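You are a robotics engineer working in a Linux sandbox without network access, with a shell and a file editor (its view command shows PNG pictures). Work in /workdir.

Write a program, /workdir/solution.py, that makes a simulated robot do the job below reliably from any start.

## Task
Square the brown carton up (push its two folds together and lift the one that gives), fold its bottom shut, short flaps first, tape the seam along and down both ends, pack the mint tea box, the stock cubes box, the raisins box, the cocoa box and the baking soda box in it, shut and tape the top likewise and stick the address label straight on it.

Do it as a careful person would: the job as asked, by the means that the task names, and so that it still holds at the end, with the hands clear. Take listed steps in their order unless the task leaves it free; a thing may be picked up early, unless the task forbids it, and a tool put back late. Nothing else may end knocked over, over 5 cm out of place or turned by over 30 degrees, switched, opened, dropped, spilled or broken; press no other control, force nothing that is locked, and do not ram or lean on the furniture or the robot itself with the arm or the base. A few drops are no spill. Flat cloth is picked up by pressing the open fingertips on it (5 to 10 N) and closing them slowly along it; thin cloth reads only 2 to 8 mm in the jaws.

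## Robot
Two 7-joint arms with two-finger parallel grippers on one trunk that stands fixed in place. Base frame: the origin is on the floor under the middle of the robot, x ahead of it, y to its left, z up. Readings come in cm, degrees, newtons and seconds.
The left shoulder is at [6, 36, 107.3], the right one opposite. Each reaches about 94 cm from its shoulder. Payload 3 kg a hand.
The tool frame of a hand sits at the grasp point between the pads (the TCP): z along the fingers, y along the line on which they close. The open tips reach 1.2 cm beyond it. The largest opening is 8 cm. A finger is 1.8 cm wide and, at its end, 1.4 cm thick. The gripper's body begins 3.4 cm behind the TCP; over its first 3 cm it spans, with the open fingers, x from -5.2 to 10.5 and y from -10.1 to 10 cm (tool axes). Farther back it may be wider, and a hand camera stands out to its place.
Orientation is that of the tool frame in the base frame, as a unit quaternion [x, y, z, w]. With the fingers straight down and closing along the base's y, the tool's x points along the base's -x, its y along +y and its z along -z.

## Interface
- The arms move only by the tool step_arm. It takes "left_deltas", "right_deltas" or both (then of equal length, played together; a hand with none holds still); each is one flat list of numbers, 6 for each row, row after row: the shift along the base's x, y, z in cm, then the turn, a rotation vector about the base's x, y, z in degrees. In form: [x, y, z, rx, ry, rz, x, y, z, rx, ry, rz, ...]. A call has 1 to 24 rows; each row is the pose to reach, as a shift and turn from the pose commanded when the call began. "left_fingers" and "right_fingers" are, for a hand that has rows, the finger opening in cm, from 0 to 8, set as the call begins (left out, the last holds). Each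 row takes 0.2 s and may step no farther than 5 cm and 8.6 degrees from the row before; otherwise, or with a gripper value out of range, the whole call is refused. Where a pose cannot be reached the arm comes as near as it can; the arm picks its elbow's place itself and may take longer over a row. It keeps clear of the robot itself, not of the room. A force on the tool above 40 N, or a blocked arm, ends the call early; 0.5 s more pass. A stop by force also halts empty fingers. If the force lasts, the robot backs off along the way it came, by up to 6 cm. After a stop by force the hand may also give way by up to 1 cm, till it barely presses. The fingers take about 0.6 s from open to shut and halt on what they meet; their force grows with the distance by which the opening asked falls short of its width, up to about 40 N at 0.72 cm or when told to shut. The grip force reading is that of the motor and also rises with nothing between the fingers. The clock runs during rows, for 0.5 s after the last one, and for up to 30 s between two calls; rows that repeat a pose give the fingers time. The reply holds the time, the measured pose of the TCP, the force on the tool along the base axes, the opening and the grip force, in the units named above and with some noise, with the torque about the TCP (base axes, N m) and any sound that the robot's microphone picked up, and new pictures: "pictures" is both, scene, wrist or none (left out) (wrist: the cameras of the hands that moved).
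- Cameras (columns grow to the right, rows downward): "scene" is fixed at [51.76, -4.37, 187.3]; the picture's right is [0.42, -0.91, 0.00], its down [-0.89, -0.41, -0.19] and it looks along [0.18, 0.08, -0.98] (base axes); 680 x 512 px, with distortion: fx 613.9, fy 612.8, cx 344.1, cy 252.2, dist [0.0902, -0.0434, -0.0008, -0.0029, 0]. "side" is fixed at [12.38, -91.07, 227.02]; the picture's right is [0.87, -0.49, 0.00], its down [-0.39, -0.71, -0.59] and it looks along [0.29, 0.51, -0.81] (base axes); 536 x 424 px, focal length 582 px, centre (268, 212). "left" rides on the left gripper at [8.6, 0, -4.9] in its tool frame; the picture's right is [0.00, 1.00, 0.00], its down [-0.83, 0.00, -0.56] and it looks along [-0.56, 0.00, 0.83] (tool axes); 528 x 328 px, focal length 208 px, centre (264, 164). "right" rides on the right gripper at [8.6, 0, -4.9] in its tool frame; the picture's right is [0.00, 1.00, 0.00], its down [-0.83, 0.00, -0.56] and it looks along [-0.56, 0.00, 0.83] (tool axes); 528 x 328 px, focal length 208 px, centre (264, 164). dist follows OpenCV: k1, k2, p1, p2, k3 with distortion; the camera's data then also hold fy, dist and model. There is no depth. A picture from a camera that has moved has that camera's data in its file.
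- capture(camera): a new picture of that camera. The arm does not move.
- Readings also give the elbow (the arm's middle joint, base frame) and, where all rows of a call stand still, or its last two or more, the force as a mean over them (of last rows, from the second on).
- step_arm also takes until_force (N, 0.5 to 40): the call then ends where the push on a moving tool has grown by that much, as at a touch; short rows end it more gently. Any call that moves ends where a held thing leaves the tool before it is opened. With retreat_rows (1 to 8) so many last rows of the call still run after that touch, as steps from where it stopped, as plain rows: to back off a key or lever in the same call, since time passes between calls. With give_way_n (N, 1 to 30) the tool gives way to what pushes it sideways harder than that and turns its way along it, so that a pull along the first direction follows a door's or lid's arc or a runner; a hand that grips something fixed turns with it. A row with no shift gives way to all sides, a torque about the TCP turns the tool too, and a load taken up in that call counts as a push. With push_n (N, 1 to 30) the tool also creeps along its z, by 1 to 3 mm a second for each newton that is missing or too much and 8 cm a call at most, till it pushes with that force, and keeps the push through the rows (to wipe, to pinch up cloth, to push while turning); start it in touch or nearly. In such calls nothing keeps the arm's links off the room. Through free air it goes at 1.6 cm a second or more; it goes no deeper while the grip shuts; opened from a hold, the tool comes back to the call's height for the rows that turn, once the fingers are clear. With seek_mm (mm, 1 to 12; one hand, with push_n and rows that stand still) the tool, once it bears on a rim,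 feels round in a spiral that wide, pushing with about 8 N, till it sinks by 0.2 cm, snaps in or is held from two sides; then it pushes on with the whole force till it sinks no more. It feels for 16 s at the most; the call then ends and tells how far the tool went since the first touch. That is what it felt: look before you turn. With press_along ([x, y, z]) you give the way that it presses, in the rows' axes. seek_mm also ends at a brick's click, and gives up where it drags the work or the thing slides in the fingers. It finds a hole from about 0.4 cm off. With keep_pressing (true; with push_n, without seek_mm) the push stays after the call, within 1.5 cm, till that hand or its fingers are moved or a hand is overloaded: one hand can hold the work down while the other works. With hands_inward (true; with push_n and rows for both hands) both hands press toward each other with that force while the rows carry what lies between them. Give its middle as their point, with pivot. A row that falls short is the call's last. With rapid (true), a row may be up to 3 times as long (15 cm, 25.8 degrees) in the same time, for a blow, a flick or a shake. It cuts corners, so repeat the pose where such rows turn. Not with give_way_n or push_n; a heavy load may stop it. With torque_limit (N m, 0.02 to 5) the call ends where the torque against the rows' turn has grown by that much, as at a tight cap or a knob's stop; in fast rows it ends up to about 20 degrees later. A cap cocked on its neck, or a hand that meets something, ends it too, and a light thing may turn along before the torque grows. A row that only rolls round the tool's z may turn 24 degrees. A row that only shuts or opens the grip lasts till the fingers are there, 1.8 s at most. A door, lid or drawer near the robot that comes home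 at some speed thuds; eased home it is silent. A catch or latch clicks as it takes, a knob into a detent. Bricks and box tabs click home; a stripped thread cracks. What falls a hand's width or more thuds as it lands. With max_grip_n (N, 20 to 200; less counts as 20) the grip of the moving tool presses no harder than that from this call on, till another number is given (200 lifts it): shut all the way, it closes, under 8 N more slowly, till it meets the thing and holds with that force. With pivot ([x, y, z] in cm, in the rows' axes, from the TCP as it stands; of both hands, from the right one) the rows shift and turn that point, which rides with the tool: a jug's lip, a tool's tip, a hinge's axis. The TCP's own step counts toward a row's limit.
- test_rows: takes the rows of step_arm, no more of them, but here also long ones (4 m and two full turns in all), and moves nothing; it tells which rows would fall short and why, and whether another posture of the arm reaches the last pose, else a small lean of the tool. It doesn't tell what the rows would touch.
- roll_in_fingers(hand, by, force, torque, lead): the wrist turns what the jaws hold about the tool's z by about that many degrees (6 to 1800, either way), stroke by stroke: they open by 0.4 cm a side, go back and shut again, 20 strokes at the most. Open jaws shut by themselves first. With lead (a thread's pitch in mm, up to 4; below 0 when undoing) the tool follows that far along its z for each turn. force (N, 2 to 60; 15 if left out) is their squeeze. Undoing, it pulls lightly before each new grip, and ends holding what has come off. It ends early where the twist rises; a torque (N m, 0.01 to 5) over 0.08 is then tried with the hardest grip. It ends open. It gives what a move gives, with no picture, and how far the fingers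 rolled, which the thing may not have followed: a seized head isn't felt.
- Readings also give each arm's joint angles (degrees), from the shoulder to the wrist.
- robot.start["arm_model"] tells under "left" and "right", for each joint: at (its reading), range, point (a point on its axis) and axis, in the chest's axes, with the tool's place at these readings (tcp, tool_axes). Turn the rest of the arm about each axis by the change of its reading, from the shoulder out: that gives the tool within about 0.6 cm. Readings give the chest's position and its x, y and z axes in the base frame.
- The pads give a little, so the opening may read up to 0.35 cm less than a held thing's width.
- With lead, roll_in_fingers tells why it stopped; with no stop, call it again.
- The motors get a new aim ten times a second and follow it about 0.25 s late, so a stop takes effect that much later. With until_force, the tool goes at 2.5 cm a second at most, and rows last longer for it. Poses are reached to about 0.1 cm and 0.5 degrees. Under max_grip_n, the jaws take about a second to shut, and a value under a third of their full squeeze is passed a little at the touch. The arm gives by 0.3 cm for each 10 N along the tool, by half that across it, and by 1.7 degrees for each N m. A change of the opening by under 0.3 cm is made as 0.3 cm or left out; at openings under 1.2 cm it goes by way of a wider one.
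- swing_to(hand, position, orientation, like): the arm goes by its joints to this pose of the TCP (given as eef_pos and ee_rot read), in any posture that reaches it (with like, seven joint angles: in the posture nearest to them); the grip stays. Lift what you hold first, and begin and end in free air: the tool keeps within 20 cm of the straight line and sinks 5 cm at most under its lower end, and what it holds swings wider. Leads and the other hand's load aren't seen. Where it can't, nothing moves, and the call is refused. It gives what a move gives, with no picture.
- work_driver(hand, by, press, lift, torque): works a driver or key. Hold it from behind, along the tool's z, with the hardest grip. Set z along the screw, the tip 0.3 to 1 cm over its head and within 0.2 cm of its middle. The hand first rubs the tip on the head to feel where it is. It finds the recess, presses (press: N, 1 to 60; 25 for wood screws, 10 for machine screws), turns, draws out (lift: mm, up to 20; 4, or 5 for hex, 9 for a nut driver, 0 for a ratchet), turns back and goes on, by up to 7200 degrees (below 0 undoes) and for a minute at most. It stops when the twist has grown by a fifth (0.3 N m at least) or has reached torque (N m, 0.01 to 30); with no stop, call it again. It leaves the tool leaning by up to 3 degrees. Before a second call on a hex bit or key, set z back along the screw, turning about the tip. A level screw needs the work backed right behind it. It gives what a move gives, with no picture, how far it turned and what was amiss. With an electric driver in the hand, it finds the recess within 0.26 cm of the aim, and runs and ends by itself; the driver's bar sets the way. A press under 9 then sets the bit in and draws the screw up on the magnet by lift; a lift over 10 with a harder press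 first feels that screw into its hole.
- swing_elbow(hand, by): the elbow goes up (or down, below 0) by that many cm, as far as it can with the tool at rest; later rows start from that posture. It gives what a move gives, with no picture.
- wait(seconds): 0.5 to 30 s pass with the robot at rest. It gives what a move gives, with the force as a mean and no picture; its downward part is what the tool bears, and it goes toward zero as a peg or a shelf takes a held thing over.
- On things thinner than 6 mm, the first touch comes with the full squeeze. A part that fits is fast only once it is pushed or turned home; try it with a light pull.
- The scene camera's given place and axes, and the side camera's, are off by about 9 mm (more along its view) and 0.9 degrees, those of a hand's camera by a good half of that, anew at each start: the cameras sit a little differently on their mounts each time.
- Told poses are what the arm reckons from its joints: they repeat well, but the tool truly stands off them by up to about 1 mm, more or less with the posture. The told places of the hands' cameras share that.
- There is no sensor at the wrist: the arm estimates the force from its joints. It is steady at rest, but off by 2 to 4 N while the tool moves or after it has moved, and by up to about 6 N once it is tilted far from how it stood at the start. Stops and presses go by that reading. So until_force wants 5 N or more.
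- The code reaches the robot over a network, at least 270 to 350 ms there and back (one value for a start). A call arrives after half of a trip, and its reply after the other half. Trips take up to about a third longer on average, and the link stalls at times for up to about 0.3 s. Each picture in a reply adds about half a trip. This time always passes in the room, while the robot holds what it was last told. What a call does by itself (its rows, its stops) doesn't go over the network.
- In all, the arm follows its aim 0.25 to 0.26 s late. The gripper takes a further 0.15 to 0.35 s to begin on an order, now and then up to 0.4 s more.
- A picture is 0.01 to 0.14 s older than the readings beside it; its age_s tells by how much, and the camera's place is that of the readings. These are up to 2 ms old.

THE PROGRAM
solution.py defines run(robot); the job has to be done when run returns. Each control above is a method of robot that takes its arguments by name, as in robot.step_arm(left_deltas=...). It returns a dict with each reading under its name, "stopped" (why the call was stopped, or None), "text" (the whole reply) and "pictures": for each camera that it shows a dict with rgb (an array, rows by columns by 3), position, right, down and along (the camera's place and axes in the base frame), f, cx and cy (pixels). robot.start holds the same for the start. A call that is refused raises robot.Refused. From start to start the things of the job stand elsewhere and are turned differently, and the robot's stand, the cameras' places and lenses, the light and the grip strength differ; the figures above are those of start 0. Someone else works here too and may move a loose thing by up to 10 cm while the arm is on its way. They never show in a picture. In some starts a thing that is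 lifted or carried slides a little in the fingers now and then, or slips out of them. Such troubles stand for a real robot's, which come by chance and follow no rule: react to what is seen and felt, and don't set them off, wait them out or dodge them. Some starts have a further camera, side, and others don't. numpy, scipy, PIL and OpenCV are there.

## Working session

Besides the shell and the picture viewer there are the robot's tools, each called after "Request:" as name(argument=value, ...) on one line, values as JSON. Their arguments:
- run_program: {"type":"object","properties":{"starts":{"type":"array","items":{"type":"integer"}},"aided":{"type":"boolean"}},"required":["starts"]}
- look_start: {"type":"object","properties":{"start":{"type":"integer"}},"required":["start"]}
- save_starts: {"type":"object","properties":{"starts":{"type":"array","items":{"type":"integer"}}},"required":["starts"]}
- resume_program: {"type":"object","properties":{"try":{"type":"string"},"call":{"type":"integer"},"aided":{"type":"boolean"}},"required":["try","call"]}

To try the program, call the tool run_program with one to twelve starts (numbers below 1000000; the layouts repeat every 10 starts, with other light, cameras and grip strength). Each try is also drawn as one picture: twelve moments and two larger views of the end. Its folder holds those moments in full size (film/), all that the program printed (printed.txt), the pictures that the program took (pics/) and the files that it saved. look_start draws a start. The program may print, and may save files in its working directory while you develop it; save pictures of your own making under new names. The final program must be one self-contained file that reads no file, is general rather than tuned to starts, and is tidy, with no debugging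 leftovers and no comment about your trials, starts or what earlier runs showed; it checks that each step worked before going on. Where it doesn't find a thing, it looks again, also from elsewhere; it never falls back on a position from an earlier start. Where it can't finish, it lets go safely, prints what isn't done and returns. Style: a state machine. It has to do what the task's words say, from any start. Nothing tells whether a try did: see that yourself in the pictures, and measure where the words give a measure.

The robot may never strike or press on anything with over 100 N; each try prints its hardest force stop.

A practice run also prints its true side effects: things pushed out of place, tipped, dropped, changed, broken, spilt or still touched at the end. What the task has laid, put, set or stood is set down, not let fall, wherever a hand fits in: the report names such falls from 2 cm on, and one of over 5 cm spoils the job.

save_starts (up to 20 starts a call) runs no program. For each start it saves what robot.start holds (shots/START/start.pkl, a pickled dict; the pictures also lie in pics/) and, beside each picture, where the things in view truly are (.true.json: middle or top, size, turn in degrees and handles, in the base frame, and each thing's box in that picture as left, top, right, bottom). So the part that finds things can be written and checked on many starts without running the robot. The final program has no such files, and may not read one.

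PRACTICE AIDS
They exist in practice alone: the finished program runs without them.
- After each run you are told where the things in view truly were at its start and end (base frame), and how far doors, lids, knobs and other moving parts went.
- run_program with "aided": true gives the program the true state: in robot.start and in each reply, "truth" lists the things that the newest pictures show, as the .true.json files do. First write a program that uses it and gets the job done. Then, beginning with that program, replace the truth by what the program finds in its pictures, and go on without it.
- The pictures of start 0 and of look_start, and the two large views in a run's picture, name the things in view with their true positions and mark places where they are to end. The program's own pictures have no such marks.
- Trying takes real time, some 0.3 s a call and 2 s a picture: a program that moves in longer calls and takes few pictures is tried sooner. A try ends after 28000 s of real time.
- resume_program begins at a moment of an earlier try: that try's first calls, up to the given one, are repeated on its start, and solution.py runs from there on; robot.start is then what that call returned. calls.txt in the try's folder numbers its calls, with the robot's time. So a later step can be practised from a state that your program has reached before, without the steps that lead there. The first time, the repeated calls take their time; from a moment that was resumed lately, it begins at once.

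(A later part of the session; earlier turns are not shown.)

```bash
cd /workdir; sed -n 720,1005p src/e_job.py
```

```text
        self.look_for(self.gun, views, ["right"], radius=38)
        T = self.gun.pose()
        if T[2, 2] > 0.96 and np.max(np.divide(gap(T, Gun(self.gun_home).pose()), (10, 40))) < 1:
            self.gun = Gun([*T[:2, 3], yaw_of(T)])
            return self.take_gun
        if not (self.tip_gun() if abs(T[2, 1]) > 0.55 else self.hang_gun()):
            self.drag_gun()
        return self.find_gun

    def take_gun(self):
        """Takes the tape gun deep in the fingers, after sliding it out from beside the label's feeder if need be."""
        self.bring_carton_back()
        self.park()
        self.look_at_gun()
        if self.gun_home is None:
            self.gun_home = self.gun.numbers.copy()
        for _ in range(2):
            free = self.free_place(self.gun.numbers)
            if not np.array_equal(free, self.gun.numbers):
                self.slide_gun(free)
                self.look_at_gun()
        self.grip_gun(GUN_GRASP)
        self.arms.shift(["right"], Z * 2.5, step=1)
        return self.return_gun if self.taped else self.start_tape

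    def start_tape(self):
        """Holds the carton shut with the left hand and presses the tape's end on the far wall."""
        waiting = shifted(self.gun_pose(END + 4, -TAIL, 0), -18 * self.carton.pose()[:3, 1])
        self.travel({"right": waiting}, step=3, degrees=6, like=TAPING_POSTURE)
        self.arms.lift_elbow("right")
        expect(self.follow_gun(), "the gun has slid in the fingers")
        expect(self.carton_in_place(), "the carton has been moved")
        self.roll((END + 4, -TAIL, 0), step=3)
        self.travel({"left": self.holding("near", 7)}, opening=4)
        self.hold_carton(("near", -0.5), step=1, hold=2)
        self.follow_carton()
        expect(self.follow_gun(), "the gun has slid in the fingers")
        self.arms.sounds.clear()
        self.roll((END + 1.75, -TAIL, 0), step=1, hold=2)
        for far in (END - 0.7, END - 1.3):
            self.roll((far, -TAIL, 0), step=0.3, hold=2)
            if "rip" in self.arms.sounds:
                self.roll((far - 0.6, 0, 0), step=0.6, hold=2)
                return self.tape_seam
        self.roll((END + 4, -TAIL, 0), step=2)
        raise Trouble("the tape does not stick")

    def tape_seam(self):
        """Rolls the tape over the far edge, feels for the top and runs along the seam, while the left hand makes way."""
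        self.roll((END + 0.6, 1, 3), (END + 0.2, 2.0, 6), (END - 1, 2.2, 8), step=0.6, degrees=3, hold=2)
        self.follow_gun()
        expect(self.arms.touch("right", self.gun_pose(END - 1, -0.5, 8), step=0.1, force=6), "the roller does not meet the carton")
        held, top = self.held["right"], ROLLER_RADIUS - PRESS
        held.grasp = shifted(held.grasp, X * (self.gun_pose(END - 1, ROLLER_RADIUS, 8) - self.arms.aim["right"])[2, 3])
        self.roll((END - 1, top, 8), (END - 7, top, 8), step=0.6, hold=2)
        self.hold_carton(("near", 4), ("near", 4, 18), ("beside", 5, 12), ("beside", 2))
        self.arms.lift_elbow("left")
        self.hold_carton(("beside", -0.8), step=0.7, hold=2)
        self.follow_gun()
        self.roll((END - 7, top, 8), (END - 12, top, 0), (0.3 - END, top, 0), step=0.8, degrees=2, hold=2)
        return self.end_tape

    def end_tape(self):
        """Rolls the tape down the near wall and cuts it by tilting the gun."""
        self.roll((-END - 0.8, 1.6, 15), (-END - 2, 0.9, 40), (-END - 2.3, -0.9, 80), step=3, degrees=6)
        self.hold_carton(("beside", 1.5), ("middle", 1.5), ("middle", 0.4), ("middle", -0.7), step=1.5, hold=1)
        self.follow_carton()
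        self.follow_gun()
        self.roll((-END - 0.45, -0.9, 80), (0.1 - END, -TAIL, 80), step=0.4, hold=1)
        self.arms.sounds.clear()
        for tilt in (35, 25, 15):
            if "snap" not in self.arms.sounds:
                self.follow_gun()
                self.roll((-END - 0.1, -TAIL, 58), (-END - 0.2, -TAIL, tilt), step=3, degrees=6, hold=1)
        self.roll((-END - (3 if "snap" in self.arms.sounds else 11), -TAIL, 35), step=2)
        self.hold_carton(("middle", 5), ("middle", 8, 22), step=3.5)
        self.carton.numbers[4:], self.taped = 90, True
        return self.return_gun

    def return_gun(self):
        """Lays the gun back where it was found."""
        self.gun.numbers = self.free_place(self.gun_home)
        self.set_down("right", self.gun.pose() @ self.held["right"].grasp)
        if not np.array_equal(self.gun.numbers, self.gun_home):
            self.slide_gun(self.gun_home)
        self.gun_home, self.taped = None, False
        return self.check_tape

    def check_tape(self):
        """Looks at the seam and at both ends, and has them taped again where tape is missing."""
        views = self.look_at_carton(flaps=(15, 0.1, 15, 0.1))
        expect(min(self.carton.numbers[[4, 6]]) > 72, "the long flaps are not shut")
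        self.carton.numbers[4:] = 90
        for hand, other, flap in (("left", "right", 3), ("right", "left", 1)):
            out = -inward_of(flap)
            poses = (self.carton.pose() @ pose(Z * (TOP + 8) + out * (END + 1), leaning(flap, lean, out)) for lean in range(0, -41, -5))
            self.park(other)
            self.travel({hand: self.arms.first_reached(hand, poses)}, opening=8)
            views.append(self.view(hand))
        expect(not bare_places(self.carton, views), "tape is missing")
        self.done("tape its top" if self.carton.height == UPRIGHT else "tape its bottom")
        return self.take_label if self.carton.height == UPRIGHT else self.turn_over

    def turn_over(self):
        """Holds the carton between both hands, lifts it and rolls it over its ends."""
        self.bring_carton_back()
        self.take_carton()
        frame = self.flat_frame()
        lifts = [(0, 2), (20, 5), *[(turned, 7.5) for turned in range(45, 136, 15)], (150, 7), (165, 5), (180, 2)]
        self.arms.move(ways_of(frame, [on_long_walls(turned, 0.4, lift) for turned, lift in lifts]), step=2, degrees=5, hold=2)
        self.arms.move(goals_of(frame, on_long_walls(180, 0.4, 0)), step=0.5, hold=2)
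        self.arms.move(goals_of(frame, on_long_walls(180, -4, 0.1)), step=1.5)
        self.carton = Carton([*self.carton.numbers[:3], 180 - self.carton.numbers[3], 0, 0, 0, 0], UPRIGHT)
        self.look_at_carton()
        return self.spread_flaps

    def spread_flaps(self):
        """Bends the top flaps outward, so that the hand fits in with a box."""
        def stance(flaps, angle, back=0.0):
            hands = {}
            for hand, flap in zip(("right", "left"), flaps):
                point, normal = flap_contact(flap, angle, 5.3, face=-1)
                aside = turn(X, -12 * (flap == 3))
                leans = (aside @ leaning(flap, lean, -X if flap % 2 else -inward_of(flap)) for lean in range(20, -41, -5))
                hands[hand] = self.arms.first_reached(hand, (self.carton.pose() @ tip_on(R, point + back * normal, normal) for R in leans))
            return hands

        for flaps, last in (((0, 2), -86), ((1, 3), -42)):
            first = max(*self.carton.numbers[4:][list(flaps)], 0)
            self.approach_carton(lambda: {hand: shifted(T, Z * 6) for hand, T in stance(flaps, first, 2).items()}, opening=0)
            self.arms.move(stance(flaps, first, 2), step=2)
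            self.arms.move(ways_of(np.eye(4), [stance(flaps, angle) for angle in np.linspace(first, last, 8)]), step=1.5, degrees=5)
            self.arms.wait(4)
            self.arms.move(ways_of(np.eye(4), [stance(flaps, 0.7 * last), stance(flaps, 0.45 * last, 1)]), step=1.5, degrees=5)
            self.carton.numbers[4:][list(flaps)] = 0.58 * last
        self.look_at_carton(flaps=(12,) * 4)
        expect(np.all(self.carton.numbers[4:] < (-30, -6, -30, -6)), "the flaps do not stay open")
        self.park("right")
        return self.pack

    def pack(self):
        """Puts the next box on one of two stacks in the carton's middle, where the short flaps pass them."""
        box = self.boxes[0]
        grasp, opening = next(self.usable_grasps(box, True, self.obstacles(box)), (None, None))
        if grasp is None:
            self.move_aside(box, [])
            return self.pack
        if not self.pick(box, grasp, opening):
            return self.pack
        side = STACKS[box.name]
        own, other = (sum(packed.size[2] for packed in self.packed if STACKS[packed.name] == stack) for stack in (side, -side))
        over, wall = max(own, other) + 0.8, (WIDE - box.size[0]) / 2 + 0.25

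        def place(out, height):
            yaw = 90 * side * np.sign(grasp[0, 0])
            return self.carton.pose() @ level(0, side * out, yaw, CARD - TOP + height + box.size[2] / 2) @ grasp

        self.carton.spread[3:] = 1, 4, 4, 4, 4
        self.look_for(self.carton, [self.view("scene")], ["right"])
        self.approach_carton(lambda: {"left": place(2.8, 15)}, step=3.5, degrees=7)
        expect(self.holds("left"), f"the {box.name} box has left the fingers")
        self.arms.move({"left": place(2.8, over)}, step=2)
        self.arms.move({"left": place(wall, over)}, step=0.4)
        self.arms.move({"left": place(wall, own + 0.8)}, step=1, hold=1)
        self.arms.touch("left", place(wall, own - 1.5), step=0.2, force=6)
        expect(gap(self.arms.at("left"), place(wall, own))[0] < 1, f"the {box.name} box does not go into its place")
        self.let_go("left")
        self.arms.move({"left": [place(wall, own + 2), place(2.8, own + 6), place(2.8, 14)]}, step=2)
        self.packed.append(self.boxes.pop(0))
        if self.boxes:
            return self.pack
        self.done("pack the boxes")
        self.look_at_carton()
        return self.fold_short_flaps

    def take_label(self):
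        """Pinches the end of the label that stands out from its feeder and peels it off."""
        def pinch(past, height):
            return self.label.pose() @ on_label(past, height, PINCH_PITCH)

        self.park()
        self.arms.swing("right", self.label.pose() @ on_label(-2, 14), LABEL_POSTURE)
        self.arms.move({"right": pinch(-2, 6)}, step=2, opening=3)
        self.look_for(self.label, [self.view("right")], ["right"])
        if gap(self.arms.aim["right"], pinch(-2, 6))[0] > 1.5:
            return self.take_label
        self.arms.move({"right": [pinch(-2, 3), pinch(-1.5, 1.0), pinch(-0.5, 0.1), pinch(1.9, 0.1)]}, step=1)
        self.arms.grip("right", 1.4)
        self.arms.move({"right": pinch(1.9, 0.8)})
        self.arms.grip("right", 0)
        self.arms.move({"right": [pinch(1.9, 2), pinch(1.9, 5)]}, step=0.5)
        self.arms.move({"right": self.label.pose() @ on_label(-2, 14)}, step=1)
        self.view("right")
        return self.lay_label

    def lay_label(self):
        """Sets the label's far end on the carton, rolls the rest down and lets go."""
        self.approach_carton(lambda: {"right": self.carton.pose() @ LABEL_PLACE @ on_label(1.8, 12)})
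        place = self.carton.pose() @ LABEL_PLACE
        self.arms.move({"right": [place @ on_label(*at) for at in ((4.5, 8), (4.3, 6.5), (3.2, 5), (2.6, 3.5), (2.2, 2.2))]}, step=0.5, hold=2)
        self.arms.grip("right", 2)
        self.arms.move({"right": place @ on_label(-3, 2.8)}, step=0.5)
        self.arms.move({"right": place @ on_label(-8, 8)}, step=2)
        return self.press_label

    def press_label(self):
        """Finds the label on the carton and presses it on from end to end."""
        views = self.look_at_carton(flaps=(0.1,) * 4)
        place = self.carton.pose() @ LABEL_PLACE
        label = Label([*place[:2, 3], yaw_of(place)], place[2, 3])
        expect(locate(label, views, 8, []), "the label is not on the carton")

        def touch(x, height):
            return label.pose() @ pose((x, 0, TIP + height), DOWN)

        self.travel({"right": touch(5, 2)}, opening=3)
        for x in np.linspace(5, -5, 7):
            self.arms.move({"right": [touch(x, 1), touch(x, 0.2), touch(x, -0.5)]}, step=0.8, hold=3)
            self.arms.move({"right": touch(x, 1)}, step=0.8)
        expect(abs(wrap(label.numbers[2] - yaw_of(place))) < 8, "the label is not straight")
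        self.done("stick the label on")
        return None

    def recover(self):
        """Clears the hands, looks at how the carton stands now and picks the state to go on with."""
        state = self.interrupted
        if state in (self.tape_seam, self.end_tape) and "right" in self.held and self.holds("right"):
            self.arms.attempt({"right": shifted(self.arms.at("right"), Z * 12)}, step=2)
        self.clear_hands()
        if state in (self.survey, self.make_room, self.pack):
            return state
        self.look_at_carton(corner=12, flaps=(20,) * 4)
        if not self.carton.height:
            return self.stand_up if abs(self.carton.numbers[3] - 90) < 15 else self.make_room
        if self.gun_home is not None:
            return self.find_gun
        if state in (self.fold_long_flaps, self.take_gun, self.check_tape):
            shut = self.carton.numbers[[4, 6]]
            return self.take_gun if min(shut) > 40 else self.fold_long_flaps if max(shut) > 20 else self.fold_short_flaps
        return state

    # The machine

    def done(self, step):
        self.steps = [other for other in self.steps if other != step]

    def clear_hands(self):
        """Puts back what the hands hold and takes them away from the work."""
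        self.arms.aim = {hand: self.arms.at(hand) for hand in HANDS}
        for hand in [hand for hand in self.held if not self.holds(hand)]:
            self.let_go(hand)
        for hand, held in list(self.held.items()):
            self.park(*(other for other in HANDS if other != hand))
            self.set_down(hand, held.thing.pose() @ held.grasp)
        self.park()

    def stand_down(self):
        """Ends with the hands empty and clear; what cannot be put back is lowered where it is."""
        for _ in range(TRIES):
            try:
                return self.clear_hands()
            except Trouble:
                for hand in list(self.held):
                    T = self.arms.at(hand)
                    self.arms.attempt({hand: pose((*T[:2, 3], TABLE), T[:3, :3])}, step=0.5, until_force=7)
                    self.arms.attempt({hand: self.arms.aim[hand]}, opening=self.held.pop(hand).opening, hold=3)
                    self.arms.load[hand] = []
        print("The hands are not clear of the work.")

    def run(self, state=None):
        state, troubles, visits = state or self.survey, collections.Counter(), collections.Counter()
        while state and visits[state] < VISITS:
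            visits[state] += 1
            try:
                state = state()
            except Trouble as trouble:
                print(f"{state.__name__}: {trouble}")
                self.interrupted = self.interrupted if state == self.recover else state
                troubles[self.interrupted, len(self.steps), len(self.packed)] += 1
                state = self.recover if max(troubles.values()) < TRIES else None
        self.stand_down()
        print(f"Not done: {'; '.join(self.steps)}" if self.steps else "The carton is packed, taped and labelled.")


def run(robot):
    Job(robot).run()
```

```bash
cd /workdir; cat src/a_head.py src/b_shapes.py src/c_arms.py
```

```text
"""Makes up a carton, packs it, tapes it and labels it with a two-armed robot.

Lengths are in cm, angles in degrees and forces in N; poses are 4 x 4 matrices in the base frame.
The file holds, in this order: geometry, the shapes of the things, the arms, vision, and the job as a state machine.
"""
import collections
import dataclasses
import itertools
import re

import cv2
import numpy as np
from scipy.optimize import nnls
from scipy.spatial.transform import Rotation

# ---------------------------------------------------------------------------------------------------------- geometry

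X, Y, Z = np.eye(3)


def unit(v):
    return np.asarray(v, float) / np.linalg.norm(v)


def turn(axis, degrees):
    return cv2.Rodrigues(unit(axis) * np.radians(degrees))[0]


def rotvec(R):
    return np.degrees(Rotation.from_matrix(R).as_rotvec())


def axes(z, x):
    """The rotation with this z axis and with its x axis as near to x as can be."""
    z = unit(z)
    x = unit(x - np.dot(x, z) * z)
    return np.column_stack([x, np.cross(z, x), z])


def pose(p=(0, 0, 0), R=np.eye(3)):
    T = np.eye(4)
    T[:3, :3], T[:3, 3] = R, p
    return T


def level(x, y, yaw, z):
    return pose((x, y, z), turn(Z, yaw))


def yaw_of(T):
    return np.degrees(np.arctan2(T[1, 0], T[0, 0]))


def apply(T, points):
    return np.asarray(points, float) @ T[:3, :3].T + T[:3, 3]


def shifted(T, by):
    return pose(T[:3, 3] + by, T[:3, :3])


def gap(A, B):
    """The distance and the angle between two poses."""
    return np.linalg.norm(B[:3, 3] - A[:3, 3]), np.linalg.norm(rotvec(B[:3, :3] @ A[:3, :3].T))


def blend(A, B, share):
    swing = cv2.Rodrigues(np.radians(share * rotvec(B[:3, :3] @ A[:3, :3].T)))[0]
    return pose(A[:3, 3] + share * (B[:3, 3] - A[:3, 3]), swing @ A[:3, :3])


def sin(degrees):
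    return np.sin(np.radians(degrees))


def cos(degrees):
    return np.cos(np.radians(degrees))


def wrap(angle, period=360):
    return (angle + period / 2) % period - period / 2


def block(xs, ys, zs):
    return np.array(list(itertools.product(xs, ys, zs)), float)


def distance(a, b):
    """The distance between two convex solids, each given by its corners; 0 where they overlap."""
    middle, weight = a.mean(axis=0), 300.0
    sums = weight * np.repeat(np.eye(2), [len(a), len(b)], axis=1)
    return nnls(np.vstack([np.vstack([a - middle, middle - b]).T, sums]), [0, 0, 0, weight, weight], maxiter=2000)[1]


def clearance(solids, others):
    return min((distance(a, b) for a in solids for b in others), default=np.inf)


DOWN = axes(-Z, -X)

# ------------------------------------------------------------------------------------------------------------ shapes
# A shape is a list of convex parts, each given by its corners and its tint.

TABLE = 74.0
LONG, WIDE, HIGH, FLAP, CARD = 22.0, 15.0, 10.1, 7.6, 0.35
LONG_HINGE, SHORT_HINGE = HIGH / 2, HIGH / 2 - 0.3
TOP = LONG_HINGE + CARD / 2
BOTTOM_UP, UPRIGHT = TABLE + LONG_HINGE + FLAP, TABLE + TOP
BOXES = {"mint tea": (7.0, 5.5, 4.0), "stock cubes": (7.2, 4.8, 2.6), "raisins": (6.8, 4.6, 3.2),
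         "cocoa": (7.0, 5.0, 4.0), "baking soda": (6.6, 4.6, 3.0)}
HUES = {"mint tea": 134, "stock cubes": 49, "raisins": -77, "cocoa": 17, "baking soda": -138,
        "card": 35, "roll": 28, "handle": 139}
PALE = ("mint tea", "raisins", "baking soda")
GUN_HEIGHT, ROLL, ROLL_RADIUS = 76.9, np.array([13.0, 2.6, 0]), 5.45
ROLLER, ROLLER_RADIUS = np.array([23.5, -3.3, 0]), 1.25
BUTT, BUTT_TO_NOSE = np.array([-3.6, 0, 0]), 28.2
LABEL_HEIGHT, LABEL_LONG, LABEL_WIDE = 81.5, 11.4, 7.6
LYING = axes(-X, -Y)
TIP, FINGER = 1.25, 1.45


class Thing:
    """Something on the table. Its numbers begin with x, y and yaw; turns are the yaws to try when it is searched for."""
    turns = range(-45, 46, 5)

    def __init__(self, name, numbers, height):
        self.name, self.numbers, self.height = name, np.array(numbers, float), height
        self.spread = np.array([2.0, 2.0, 8.0])

    def pose(self, numbers=None):
        return level(*(self.numbers if numbers is None else numbers)[:3], self.height)

    def guesses(self):
        return [self.numbers]

    def shape(self, numbers=None):
        numbers = self.numbers if numbers is None else numbers
        return placed(self.pose(numbers), self.parts(numbers))

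    def solids(self, numbers=None):
        return solids_of(self.shape(numbers))


class Carton(Thing):
    """x runs along the seam and z through the tube. After the yaw come the angle at a corner and those of the four
    flaps at the z end: long, short, long, short from -y on. Without a height it lies on a long wall."""

    def __init__(self, numbers, height=None):
        super().__init__("carton", numbers, height)
        self.spread = np.array([3.0, 3.0, 5.0, 0.1, 0.1, 0.1, 0.1, 0.1])

    def pose(self, numbers=None):
        x, y, yaw, corner = (self.numbers if numbers is None else numbers)[:4]
        if self.height:
            return level(x, y, yaw, self.height)
        return pose((x, y, TABLE + CARD + WIDE / 2 * sin(corner)), turn(Z, yaw) @ LYING)

    def parts(self, numbers):
        side = WIDE * np.array([cos(numbers[3]), sin(numbers[3]), 0])
        corners = np.array([0 * X, LONG * X, LONG * X + side, side]) - (LONG * X + side) / 2
        parts = []
        for k, (length, hinge) in enumerate(2 * [(LONG, LONG_HINGE), (WIDE, SHORT_HINGE)]):
            along = unit(corners[(k + 1) % 4] - corners[k])
            inward = np.cross(Z, along)
            middle = corners[k] + along * length / 2 - inward * CARD / 2
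            parts.append(middle + centred(length, CARD, 2 * hinge) @ [along, inward, Z])
            for up, angle in ((Z, numbers[4 + k]), (-Z, 90 if self.height == UPRIGHT else 0)):
                frame = [along, inward * cos(angle) - up * sin(angle), up * cos(angle) + inward * sin(angle)]
                parts.append(middle + up * hinge + (centred(length - 0.6, CARD, FLAP) + Z * FLAP / 2) @ frame)
        return [(part, "card") for part in parts]


class Box(Thing):
    turns = range(0, 180, 12)

    def __init__(self, name, numbers):
        self.size = np.array(BOXES[name])
        super().__init__(name, numbers, TABLE + self.size[2] / 2)

    def parts(self, _):
        return [(centred(*self.size), self.name)]


class Gun(Thing):
    """The tape gun round the middle of its handle, x toward the roller. It lies on the plate at its -z side."""
    HEAD = [block((17, 24.8), (-4.6, 2), (-2.9, 2.9)), block((5.5, 17), (-1.5, 4.3), (-2.9, -2.6))]

    def __init__(self, numbers):
        super().__init__("tape gun", numbers, GUN_HEIGHT)

    def parts(self, _=None):
        rim = [ROLL + ROLL_RADIUS * np.array([cos(a), sin(a), 0]) + z * Z for a in range(0, 360, 12) for z in (-2.4, 2.4)]
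        handle = [np.vstack([block(long, (-1.1, 1.1), (-1, 1)), block(long, (-0.45, 0.45), (-1.6, 1.6))]) for long in ((-5.3, -3), (-3, 6.9))]
        butt = block((-5.9,), (-0.45, 0.45), (-1, 1))
        return [(np.array(rim), "roll"), (np.vstack([handle[0], butt]), "handle"), (handle[1], "handle")]

    def solids(self, numbers=None):
        return super().solids(numbers) + [apply(self.pose(numbers), solid) for solid in self.HEAD]


class FallenGun(Gun):
    """The tape gun in any attitude: after the yaw come its pitch, its roll and how far it is off the table."""
    turns = range(0, 360, 10)

    def __init__(self, numbers):
        super().__init__(numbers)
        self.spread = np.array([2.0, 2.0, 8.0, 10.0, 20.0, 1.0])
        self.corners = np.vstack(solids_of(self.parts()) + self.HEAD)

    def guesses(self):
        return [[*self.numbers[:3], pitch, roll, 0] for pitch in (-15, 0, 20, 45) for roll in range(0, 360, 45)]

    def pose(self, numbers=None):
        x, y, yaw, pitch, roll, lift = self.numbers if numbers is None else numbers
        R = turn(Z, yaw) @ turn(Y, pitch) @ turn(X, roll)
        return pose((x, y, TABLE + lift - (self.corners @ R[2]).min()), R)


class Label(Thing):
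    """The label on its feeder, x along it and away from the end that stands out."""

    def __init__(self, numbers, height=LABEL_HEIGHT):
        super().__init__("label", numbers, height)

    def parts(self, _=None):
        return [(block((-LABEL_LONG / 2, LABEL_LONG / 2), (-LABEL_WIDE / 2, LABEL_WIDE / 2), (0,)), "white")]

    def solids(self, numbers=None):
        return [apply(self.pose(numbers), block((-3.3, 8.5), (-6, 6), (-7.5, 0)))]


def placed(T, shape):
    return [(apply(T, corners), tint) for corners, tint in shape]


def centred(*size):
    return block(*[(-side / 2, side / 2) for side in size])


def hand_solids(opening):
    """The fingers, the body, the block on its back, the camera and the wrist, in the tool frame."""
    fingers = [np.vstack([block((-0.95, 0.95), (s * opening / 2, s * (opening / 2 + FINGER)), (TIP,)),
                          block((-1.1, 1.1), (s * opening / 2, s * (opening / 2 + 2.7)), (-3.4,))]) for s in (-1, 1)]
    body = np.vstack([block((-2.0, 2.0), (-10.2, 10.2), (-3.4,)), block((-3.0, 3.0), (-10.2, 10.2), (-11.0,))])
    return fingers + [body, block((-5.2, -2.6), (-1.7, 1.7), (-4.5, -8.3)),
                      block((7.9, 10.7), (-1.5, 1.5), (-4.8, -8.2)), block((-5, 5), (-5, 5), (-12, -26))]


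def solids_of(shape):
    return [corners for corners, _ in shape]


def hand_at(opening, *poses):
    """The room that a hand takes up at a pose, or on a straight way through several."""
    return [np.vstack([apply(T, solid) for T in poses]) for solid in hand_solids(opening)]


def tip_on(R, point, normal, opening=0.0, finger=0):
    """The pose at which the fingertips, or the one on this side of the tool's y, touch a plane at a point."""
    facing = np.clip(5 * R.T @ normal, -1, 1)
    middle, half = (finger * (opening + FINGER) / 2, FINGER / 2) if finger else (0, opening / 2 + FINGER)
    return pose(point - R @ [-0.95 * facing[0], middle - half * facing[1], TIP], R)


# -------------------------------------------------------------------------------------------------------------- arms

HANDS = ("left", "right")
SIDES = {"left": 1, "right": -1}
CAMERA = pose([8.6, 0, -4.9], axes([-0.5636, 0, 0.826], Y))
LIGHTEST, HARDEST = 20, 200
POSTURES = [[0, 15, 0, 110, 0, 35, roll] for roll in (-45, 60, -150)]


class Trouble(Exception):
    """A step did not work out."""


def expect(condition, complaint):
    if not condition:
        raise Trouble(complaint)


def view_pose(target, azimuth, elevation, away):
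    """The hand's pose from which its camera looks at the target."""
    out = turn(Z, azimuth) @ turn(Y, -elevation) @ X
    return pose(target + away * out, axes(-out, np.cross(out, Z))) @ np.linalg.inv(CAMERA)


class Kinematics:
    """One arm's forward and inverse kinematics, from the robot's own description."""

    def __init__(self, model, chest):
        self.zero = np.radians(model["at"])
        self.low, self.high = (np.radians(model["range"]) + np.radians([3, -3])).T
        self.rolls = np.array(model["range"][6]) + (8, -8)
        self.low[[3, 6]], self.high[[1, 6]] = (np.radians(36), -np.inf), (np.radians(88), np.inf)
        self.points = apply(chest, model["point"])
        self.axes = np.array([unit(chest[:3, :3] @ axis) for axis in model["axis"]])
        self.tool = chest @ pose(model["tcp"], axes(model["tool_axes"][2], np.array(model["tool_axes"][0])))

    def chain(self, q):
        R, p = np.eye(3), np.zeros(3)
        points, directions = np.empty((7, 3)), np.empty((7, 3))
        for k in range(7):
            points[k], directions[k] = R @ self.points[k] + p, R @ self.axes[k]
            R = R @ cv2.Rodrigues(self.axes[k] * (q[k] - self.zero[k]))[0]
            p = points[k] - R @ self.points[k]
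        return pose(p, R) @ self.tool, points, directions

    def solve(self, T, seed):
        """Joint angles near the seed that reach T, or None."""
        q = np.radians(seed)
        for _ in range(40):
            q = np.clip(q, self.low, self.high)
            now, points, directions = self.chain(q)
            error = np.r_[(T[:3, 3] - now[:3, 3]) / 30, cv2.Rodrigues(T[:3, :3] @ now[:3, :3].T)[0][:, 0]]
            if np.linalg.norm(error) < 2e-3:
                return np.degrees(q) if self.rolls[0] < np.degrees(q[6]) < self.rolls[1] else None
            J = np.vstack([np.cross(directions, now[:3, 3] - points).T / 30, directions.T])
            for _ in range(2):
                step = J.T @ np.linalg.solve(J @ J.T + 1e-3 * np.eye(6), error)
                J[:, ((q <= self.low) & (step < 0)) | ((q >= self.high) & (step > 0))] = 0
            q = q + step * min(1, 0.4 / max(np.abs(step).max(), 1e-9))
        return None

    def follow(self, way, q):
        """The joint angles after a way through these poses, or None."""
        for T in way:
            before, q = q, self.solve(T, q)
            if q is None or np.abs(q - before).max() > 70:
                return None
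        return q

    def posture(self, T):
        return next((q for q in (self.solve(T, seed) for seed in POSTURES) if q is not None), None)


class Arms:
    """Moves both arms by absolute poses and keeps their last readings."""

    def __init__(self, robot):
        self.robot, self.reply = robot, robot.start
        chest = pose(self.reply["chest position"], np.array(self.reply["chest axes"]).T)
        self.kinematics = {hand: Kinematics(self.reply["arm_model"][hand], chest) for hand in HANDS}
        self.aim = {hand: self.at(hand) for hand in HANDS}
        self.load = {hand: [] for hand in HANDS}
        self.sounds = []

    def read(self, hand, what):
        return np.array(self.reply[f"{hand}_{what}"], float)

    def at(self, hand):
        return pose(self.read(hand, "eef_pos"), Rotation.from_quat(self.read(hand, "ee_rot")).as_matrix())

    def reaches(self, hand, *poses):
        return all(self.kinematics[hand].posture(T) is not None for T in poses)

    def forearm(self, hand, T):
        """The room that the forearm is likely to take up with the hand at a pose that it reaches."""
        _, joints, directions = self.kinematics[hand].chain(np.radians(self.kinematics[hand].posture(T)))
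        bulge = joints[5] - 7.5 * SIDES[hand] * directions[5]
        return np.vstack([centred(10, 10, 10) + point for point in (joints[3], joints[5], bulge)])

    def first_reached(self, hand, poses):
        """The first of the poses that the hand reaches with room to spare."""
        T = next((T for T in poses if self.reaches(hand, T, shifted(T, HOVER * Z + X))), None)
        expect(T is not None, f"the {hand} arm does not reach that far")
        return T

    def solids(self, forearms):
        solids = []
        for hand in HANDS:
            solids += self.room(hand, self.at(hand))
            if forearms:
                joint = block((-7, 7), (-7, 7), (-5, 5))
                solids.append(np.vstack([joint + self.read(hand, "elbow"), joint + apply(self.at(hand), -22 * Z)]))
        return solids

    def call(self, control, **arguments):
        """Runs a control and returns why it ended early, if it did."""
        try:
            self.reply = getattr(self.robot, control)(**arguments)
        except self.robot.Refused as refusal:
            return f"refused: {refusal}"
        self.sounds += re.findall(r"\w+", " ".join(re.findall(r"heard:(.*)", self.reply["text"])))
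        return self.reply["stopped"] or ("out of reach" if "out of reach" in self.reply["text"] else None)

    def wait(self, seconds):
        self.call("wait", seconds=seconds)

    def lift_elbow(self, hand):
        self.move({hand: self.aim[hand]})
        if self.call("swing_elbow", hand=hand, by=25):
            self.aim[hand] = self.at(hand)

    def rows(self, ways, step, degrees):
        """The hands' ways cut into short steps, each hand reaching its n-th pose when the other does."""
        ways = {hand: [self.aim[hand], *np.reshape(way, (-1, 4, 4))] for hand, way in ways.items()}
        rows = []
        for k in range(max(map(len, ways.values())) - 1):
            legs = {hand: (way[min(k, len(way) - 1)], way[min(k + 1, len(way) - 1)]) for hand, way in ways.items()}
            count = int(np.ceil(max(np.max(np.divide(gap(*leg), (step, degrees))) for leg in legs.values()) - 1e-3))
            rows += [{hand: blend(*leg, (n + 1) / count) for hand, leg in legs.items()} for n in range(count)]
        return rows or [{hand: way[-1] for hand, way in ways.items()}]

    def apart(self, ways):
        """Whether the hands and their loads keep clear of each other on these ways."""
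        return all(clearance(*(self.room(hand, row.get(hand, self.aim[hand])) for hand in HANDS)) > 1
                   for row in self.rows(ways, step=5, degrees=15))

    def clears(self, hand, way, obstacles):
        """Whether the hand and its load keep clear of the obstacles from the first pose of this way to the last."""
        return all(clearance(self.room(hand, blend(A, B, share)), obstacles) > 1.2
                   for A, B in zip(way, way[1:]) for share in (0, 1 / 3, 2 / 3, 1))

    def room(self, hand, T):
        return [apply(T, solid) for solid in hand_solids(float(self.read(hand, "opening"))) + self.load[hand]]

    def attempt(self, ways, step=4.5, degrees=8.0, hold=0, opening=None, **options):
        """Takes the hands through their poses and holds the last; returns why that ended early, if it did."""
        rows = self.rows(ways, step, degrees)
        rows += rows[-1:] * hold
        for first in range(0, len(rows), 24):
            part = rows[first:first + 24]
            for hand, aim in ((hand, self.aim[hand]) for hand in ways):
                options[f"{hand}_deltas"] = [float(number) for row in part for number in (
                    *(row[hand][:3, 3] - aim[:3, 3]), *rotvec(row[hand][:3, :3] @ aim[:3, :3].T))]
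                if opening is not None:
                    options[f"{hand}_fingers"] = float(opening[hand] if isinstance(opening, dict) else opening)
            stop = self.call("step_arm", **options)
            self.aim.update({hand: self.at(hand) for hand in HANDS} if stop else part[-1])
            if stop:
                return stop
        return None

    def move(self, ways, **options):
        stop = self.attempt(ways, **options)
        expect(not stop, f"a move ended early: {stop}")

    def touch(self, hand, goal, step, force):
        """Goes straight toward the goal until the push on the hand grows by this force; returns whether it did."""
        start = self.aim[hand]
        stop = self.attempt({hand: goal}, step=step, until_force=force)
        expect(not stop or "as was asked" in stop, f"a move ended early: {stop}")
        if stop:
            way, gone = (T[:3, 3] - start[:3, 3] for T in (goal, self.at(hand)))
            self.aim[hand] = blend(start, goal, gone @ way / (way @ way))
        return bool(stop)

    def shift(self, hands, by, **options):
        self.move({hand: shifted(self.aim[hand], by) for hand in hands}, **options)

    def grip(self, hand, opening, force=HARDEST):
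        self.move({hand: self.aim[hand]}, opening=opening, hold=3 if force == HARDEST else 9, max_grip_n=force)

    def raised(self, hand, T, floor):
        lowest = np.vstack(self.room(hand, T))[:, 2].min()
        return shifted(T, Z * max(floor - lowest, 0))

    def route(self, hand, goal, floor, like):
        """A way to the goal that stays above the floor's height and that the arm can follow, or None."""
        start = self.aim[hand]
        tilt = np.cross(start[:3, 2], goal[:3, 2]) + 1e-9 * X
        lean = np.degrees(np.arctan2(np.linalg.norm(tilt), start[:3, 2] @ goal[:3, 2]))
        roll = rotvec((turn(tilt, lean) @ start[:3, :3]).T @ goal[:3, :3])[2]
        for by in (roll, roll - 360 * np.sign(roll)):
            shares = np.linspace(0, 1, 2 + int(max(np.hypot(by, lean) / 23, gap(start, goal)[0] / 13)))
            way = [self.raised(hand, pose(blend(start, goal, s)[:3, 3], turn(tilt, s * lean) @ start[:3, :3] @ turn(Z, s * by)), floor)
                   for s in shares] + [goal]
            end = self.kinematics[hand].follow(way, self.read(hand, "joint angles"))
            if end is not None and (like is None or np.abs(end - like)[4:].max() < 100):
                return way
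        return None

    def travel(self, goals, floor, opening=None, like=None, **options):
        """Takes hands up over the floor's height, across and down to their goals: together, or else one at a time."""
        like = {hand: None for hand in goals} | (like or {})
        for hand in HANDS:
            if np.max(np.divide(gap(self.aim[hand], self.at(hand)), (0.35, 2))) > 1:
                self.aim[hand] = self.at(hand)
        ways = {hand: self.route(hand, goal, floor, like[hand]) for hand, goal in goals.items()}
        if all(ways.values()) and self.apart(ways) and self.follow(ways, opening=opening, **options):
            return
        up = {hand: self.raised(hand, self.aim[hand], floor) for hand in HANDS}
        self.follow({hand: [T, shifted(T, SIDES[hand] * Y * max(32 - SIDES[hand] * T[1, 3], 0))] for hand, T in up.items()}, **options)
        for hand, goal in goals.items():
            way = self.route(hand, goal, floor, like[hand])
            if not (way and self.follow({hand: way}, opening=opening, **options)):
                self.follow({hand: self.raised(hand, self.aim[hand], floor + 5)}, opening=opening, **options)
                self.swing(hand, self.raised(hand, shifted(goal, SIDES[hand] * Y * 8), floor + 5), like[hand])
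                self.move({hand: [self.raised(hand, goal, floor), goal]}, **options)

    def follow(self, ways, **options):
        """Whether the hands got through their ways; only the arms' own limits may keep them from it."""
        stop = self.attempt(ways, **options)
        expect(not stop or re.search("reach|near", stop), f"a move ended early: {stop}")
        return not stop

    def swing(self, hand, goal, like):
        like = self.kinematics[hand].posture(goal) if like is None else like
        expect(like is not None, f"the {hand} arm does not reach that far")
        stop = self.call("swing_to", hand=hand, position=goal[:3, 3].tolist(), like=[float(angle) for angle in like],
                         orientation=Rotation.from_matrix(goal[:3, :3]).as_quat().tolist())
        self.aim[hand] = self.at(hand) if stop else goal
        expect(not stop, f"a swing ended early: {stop}")
```

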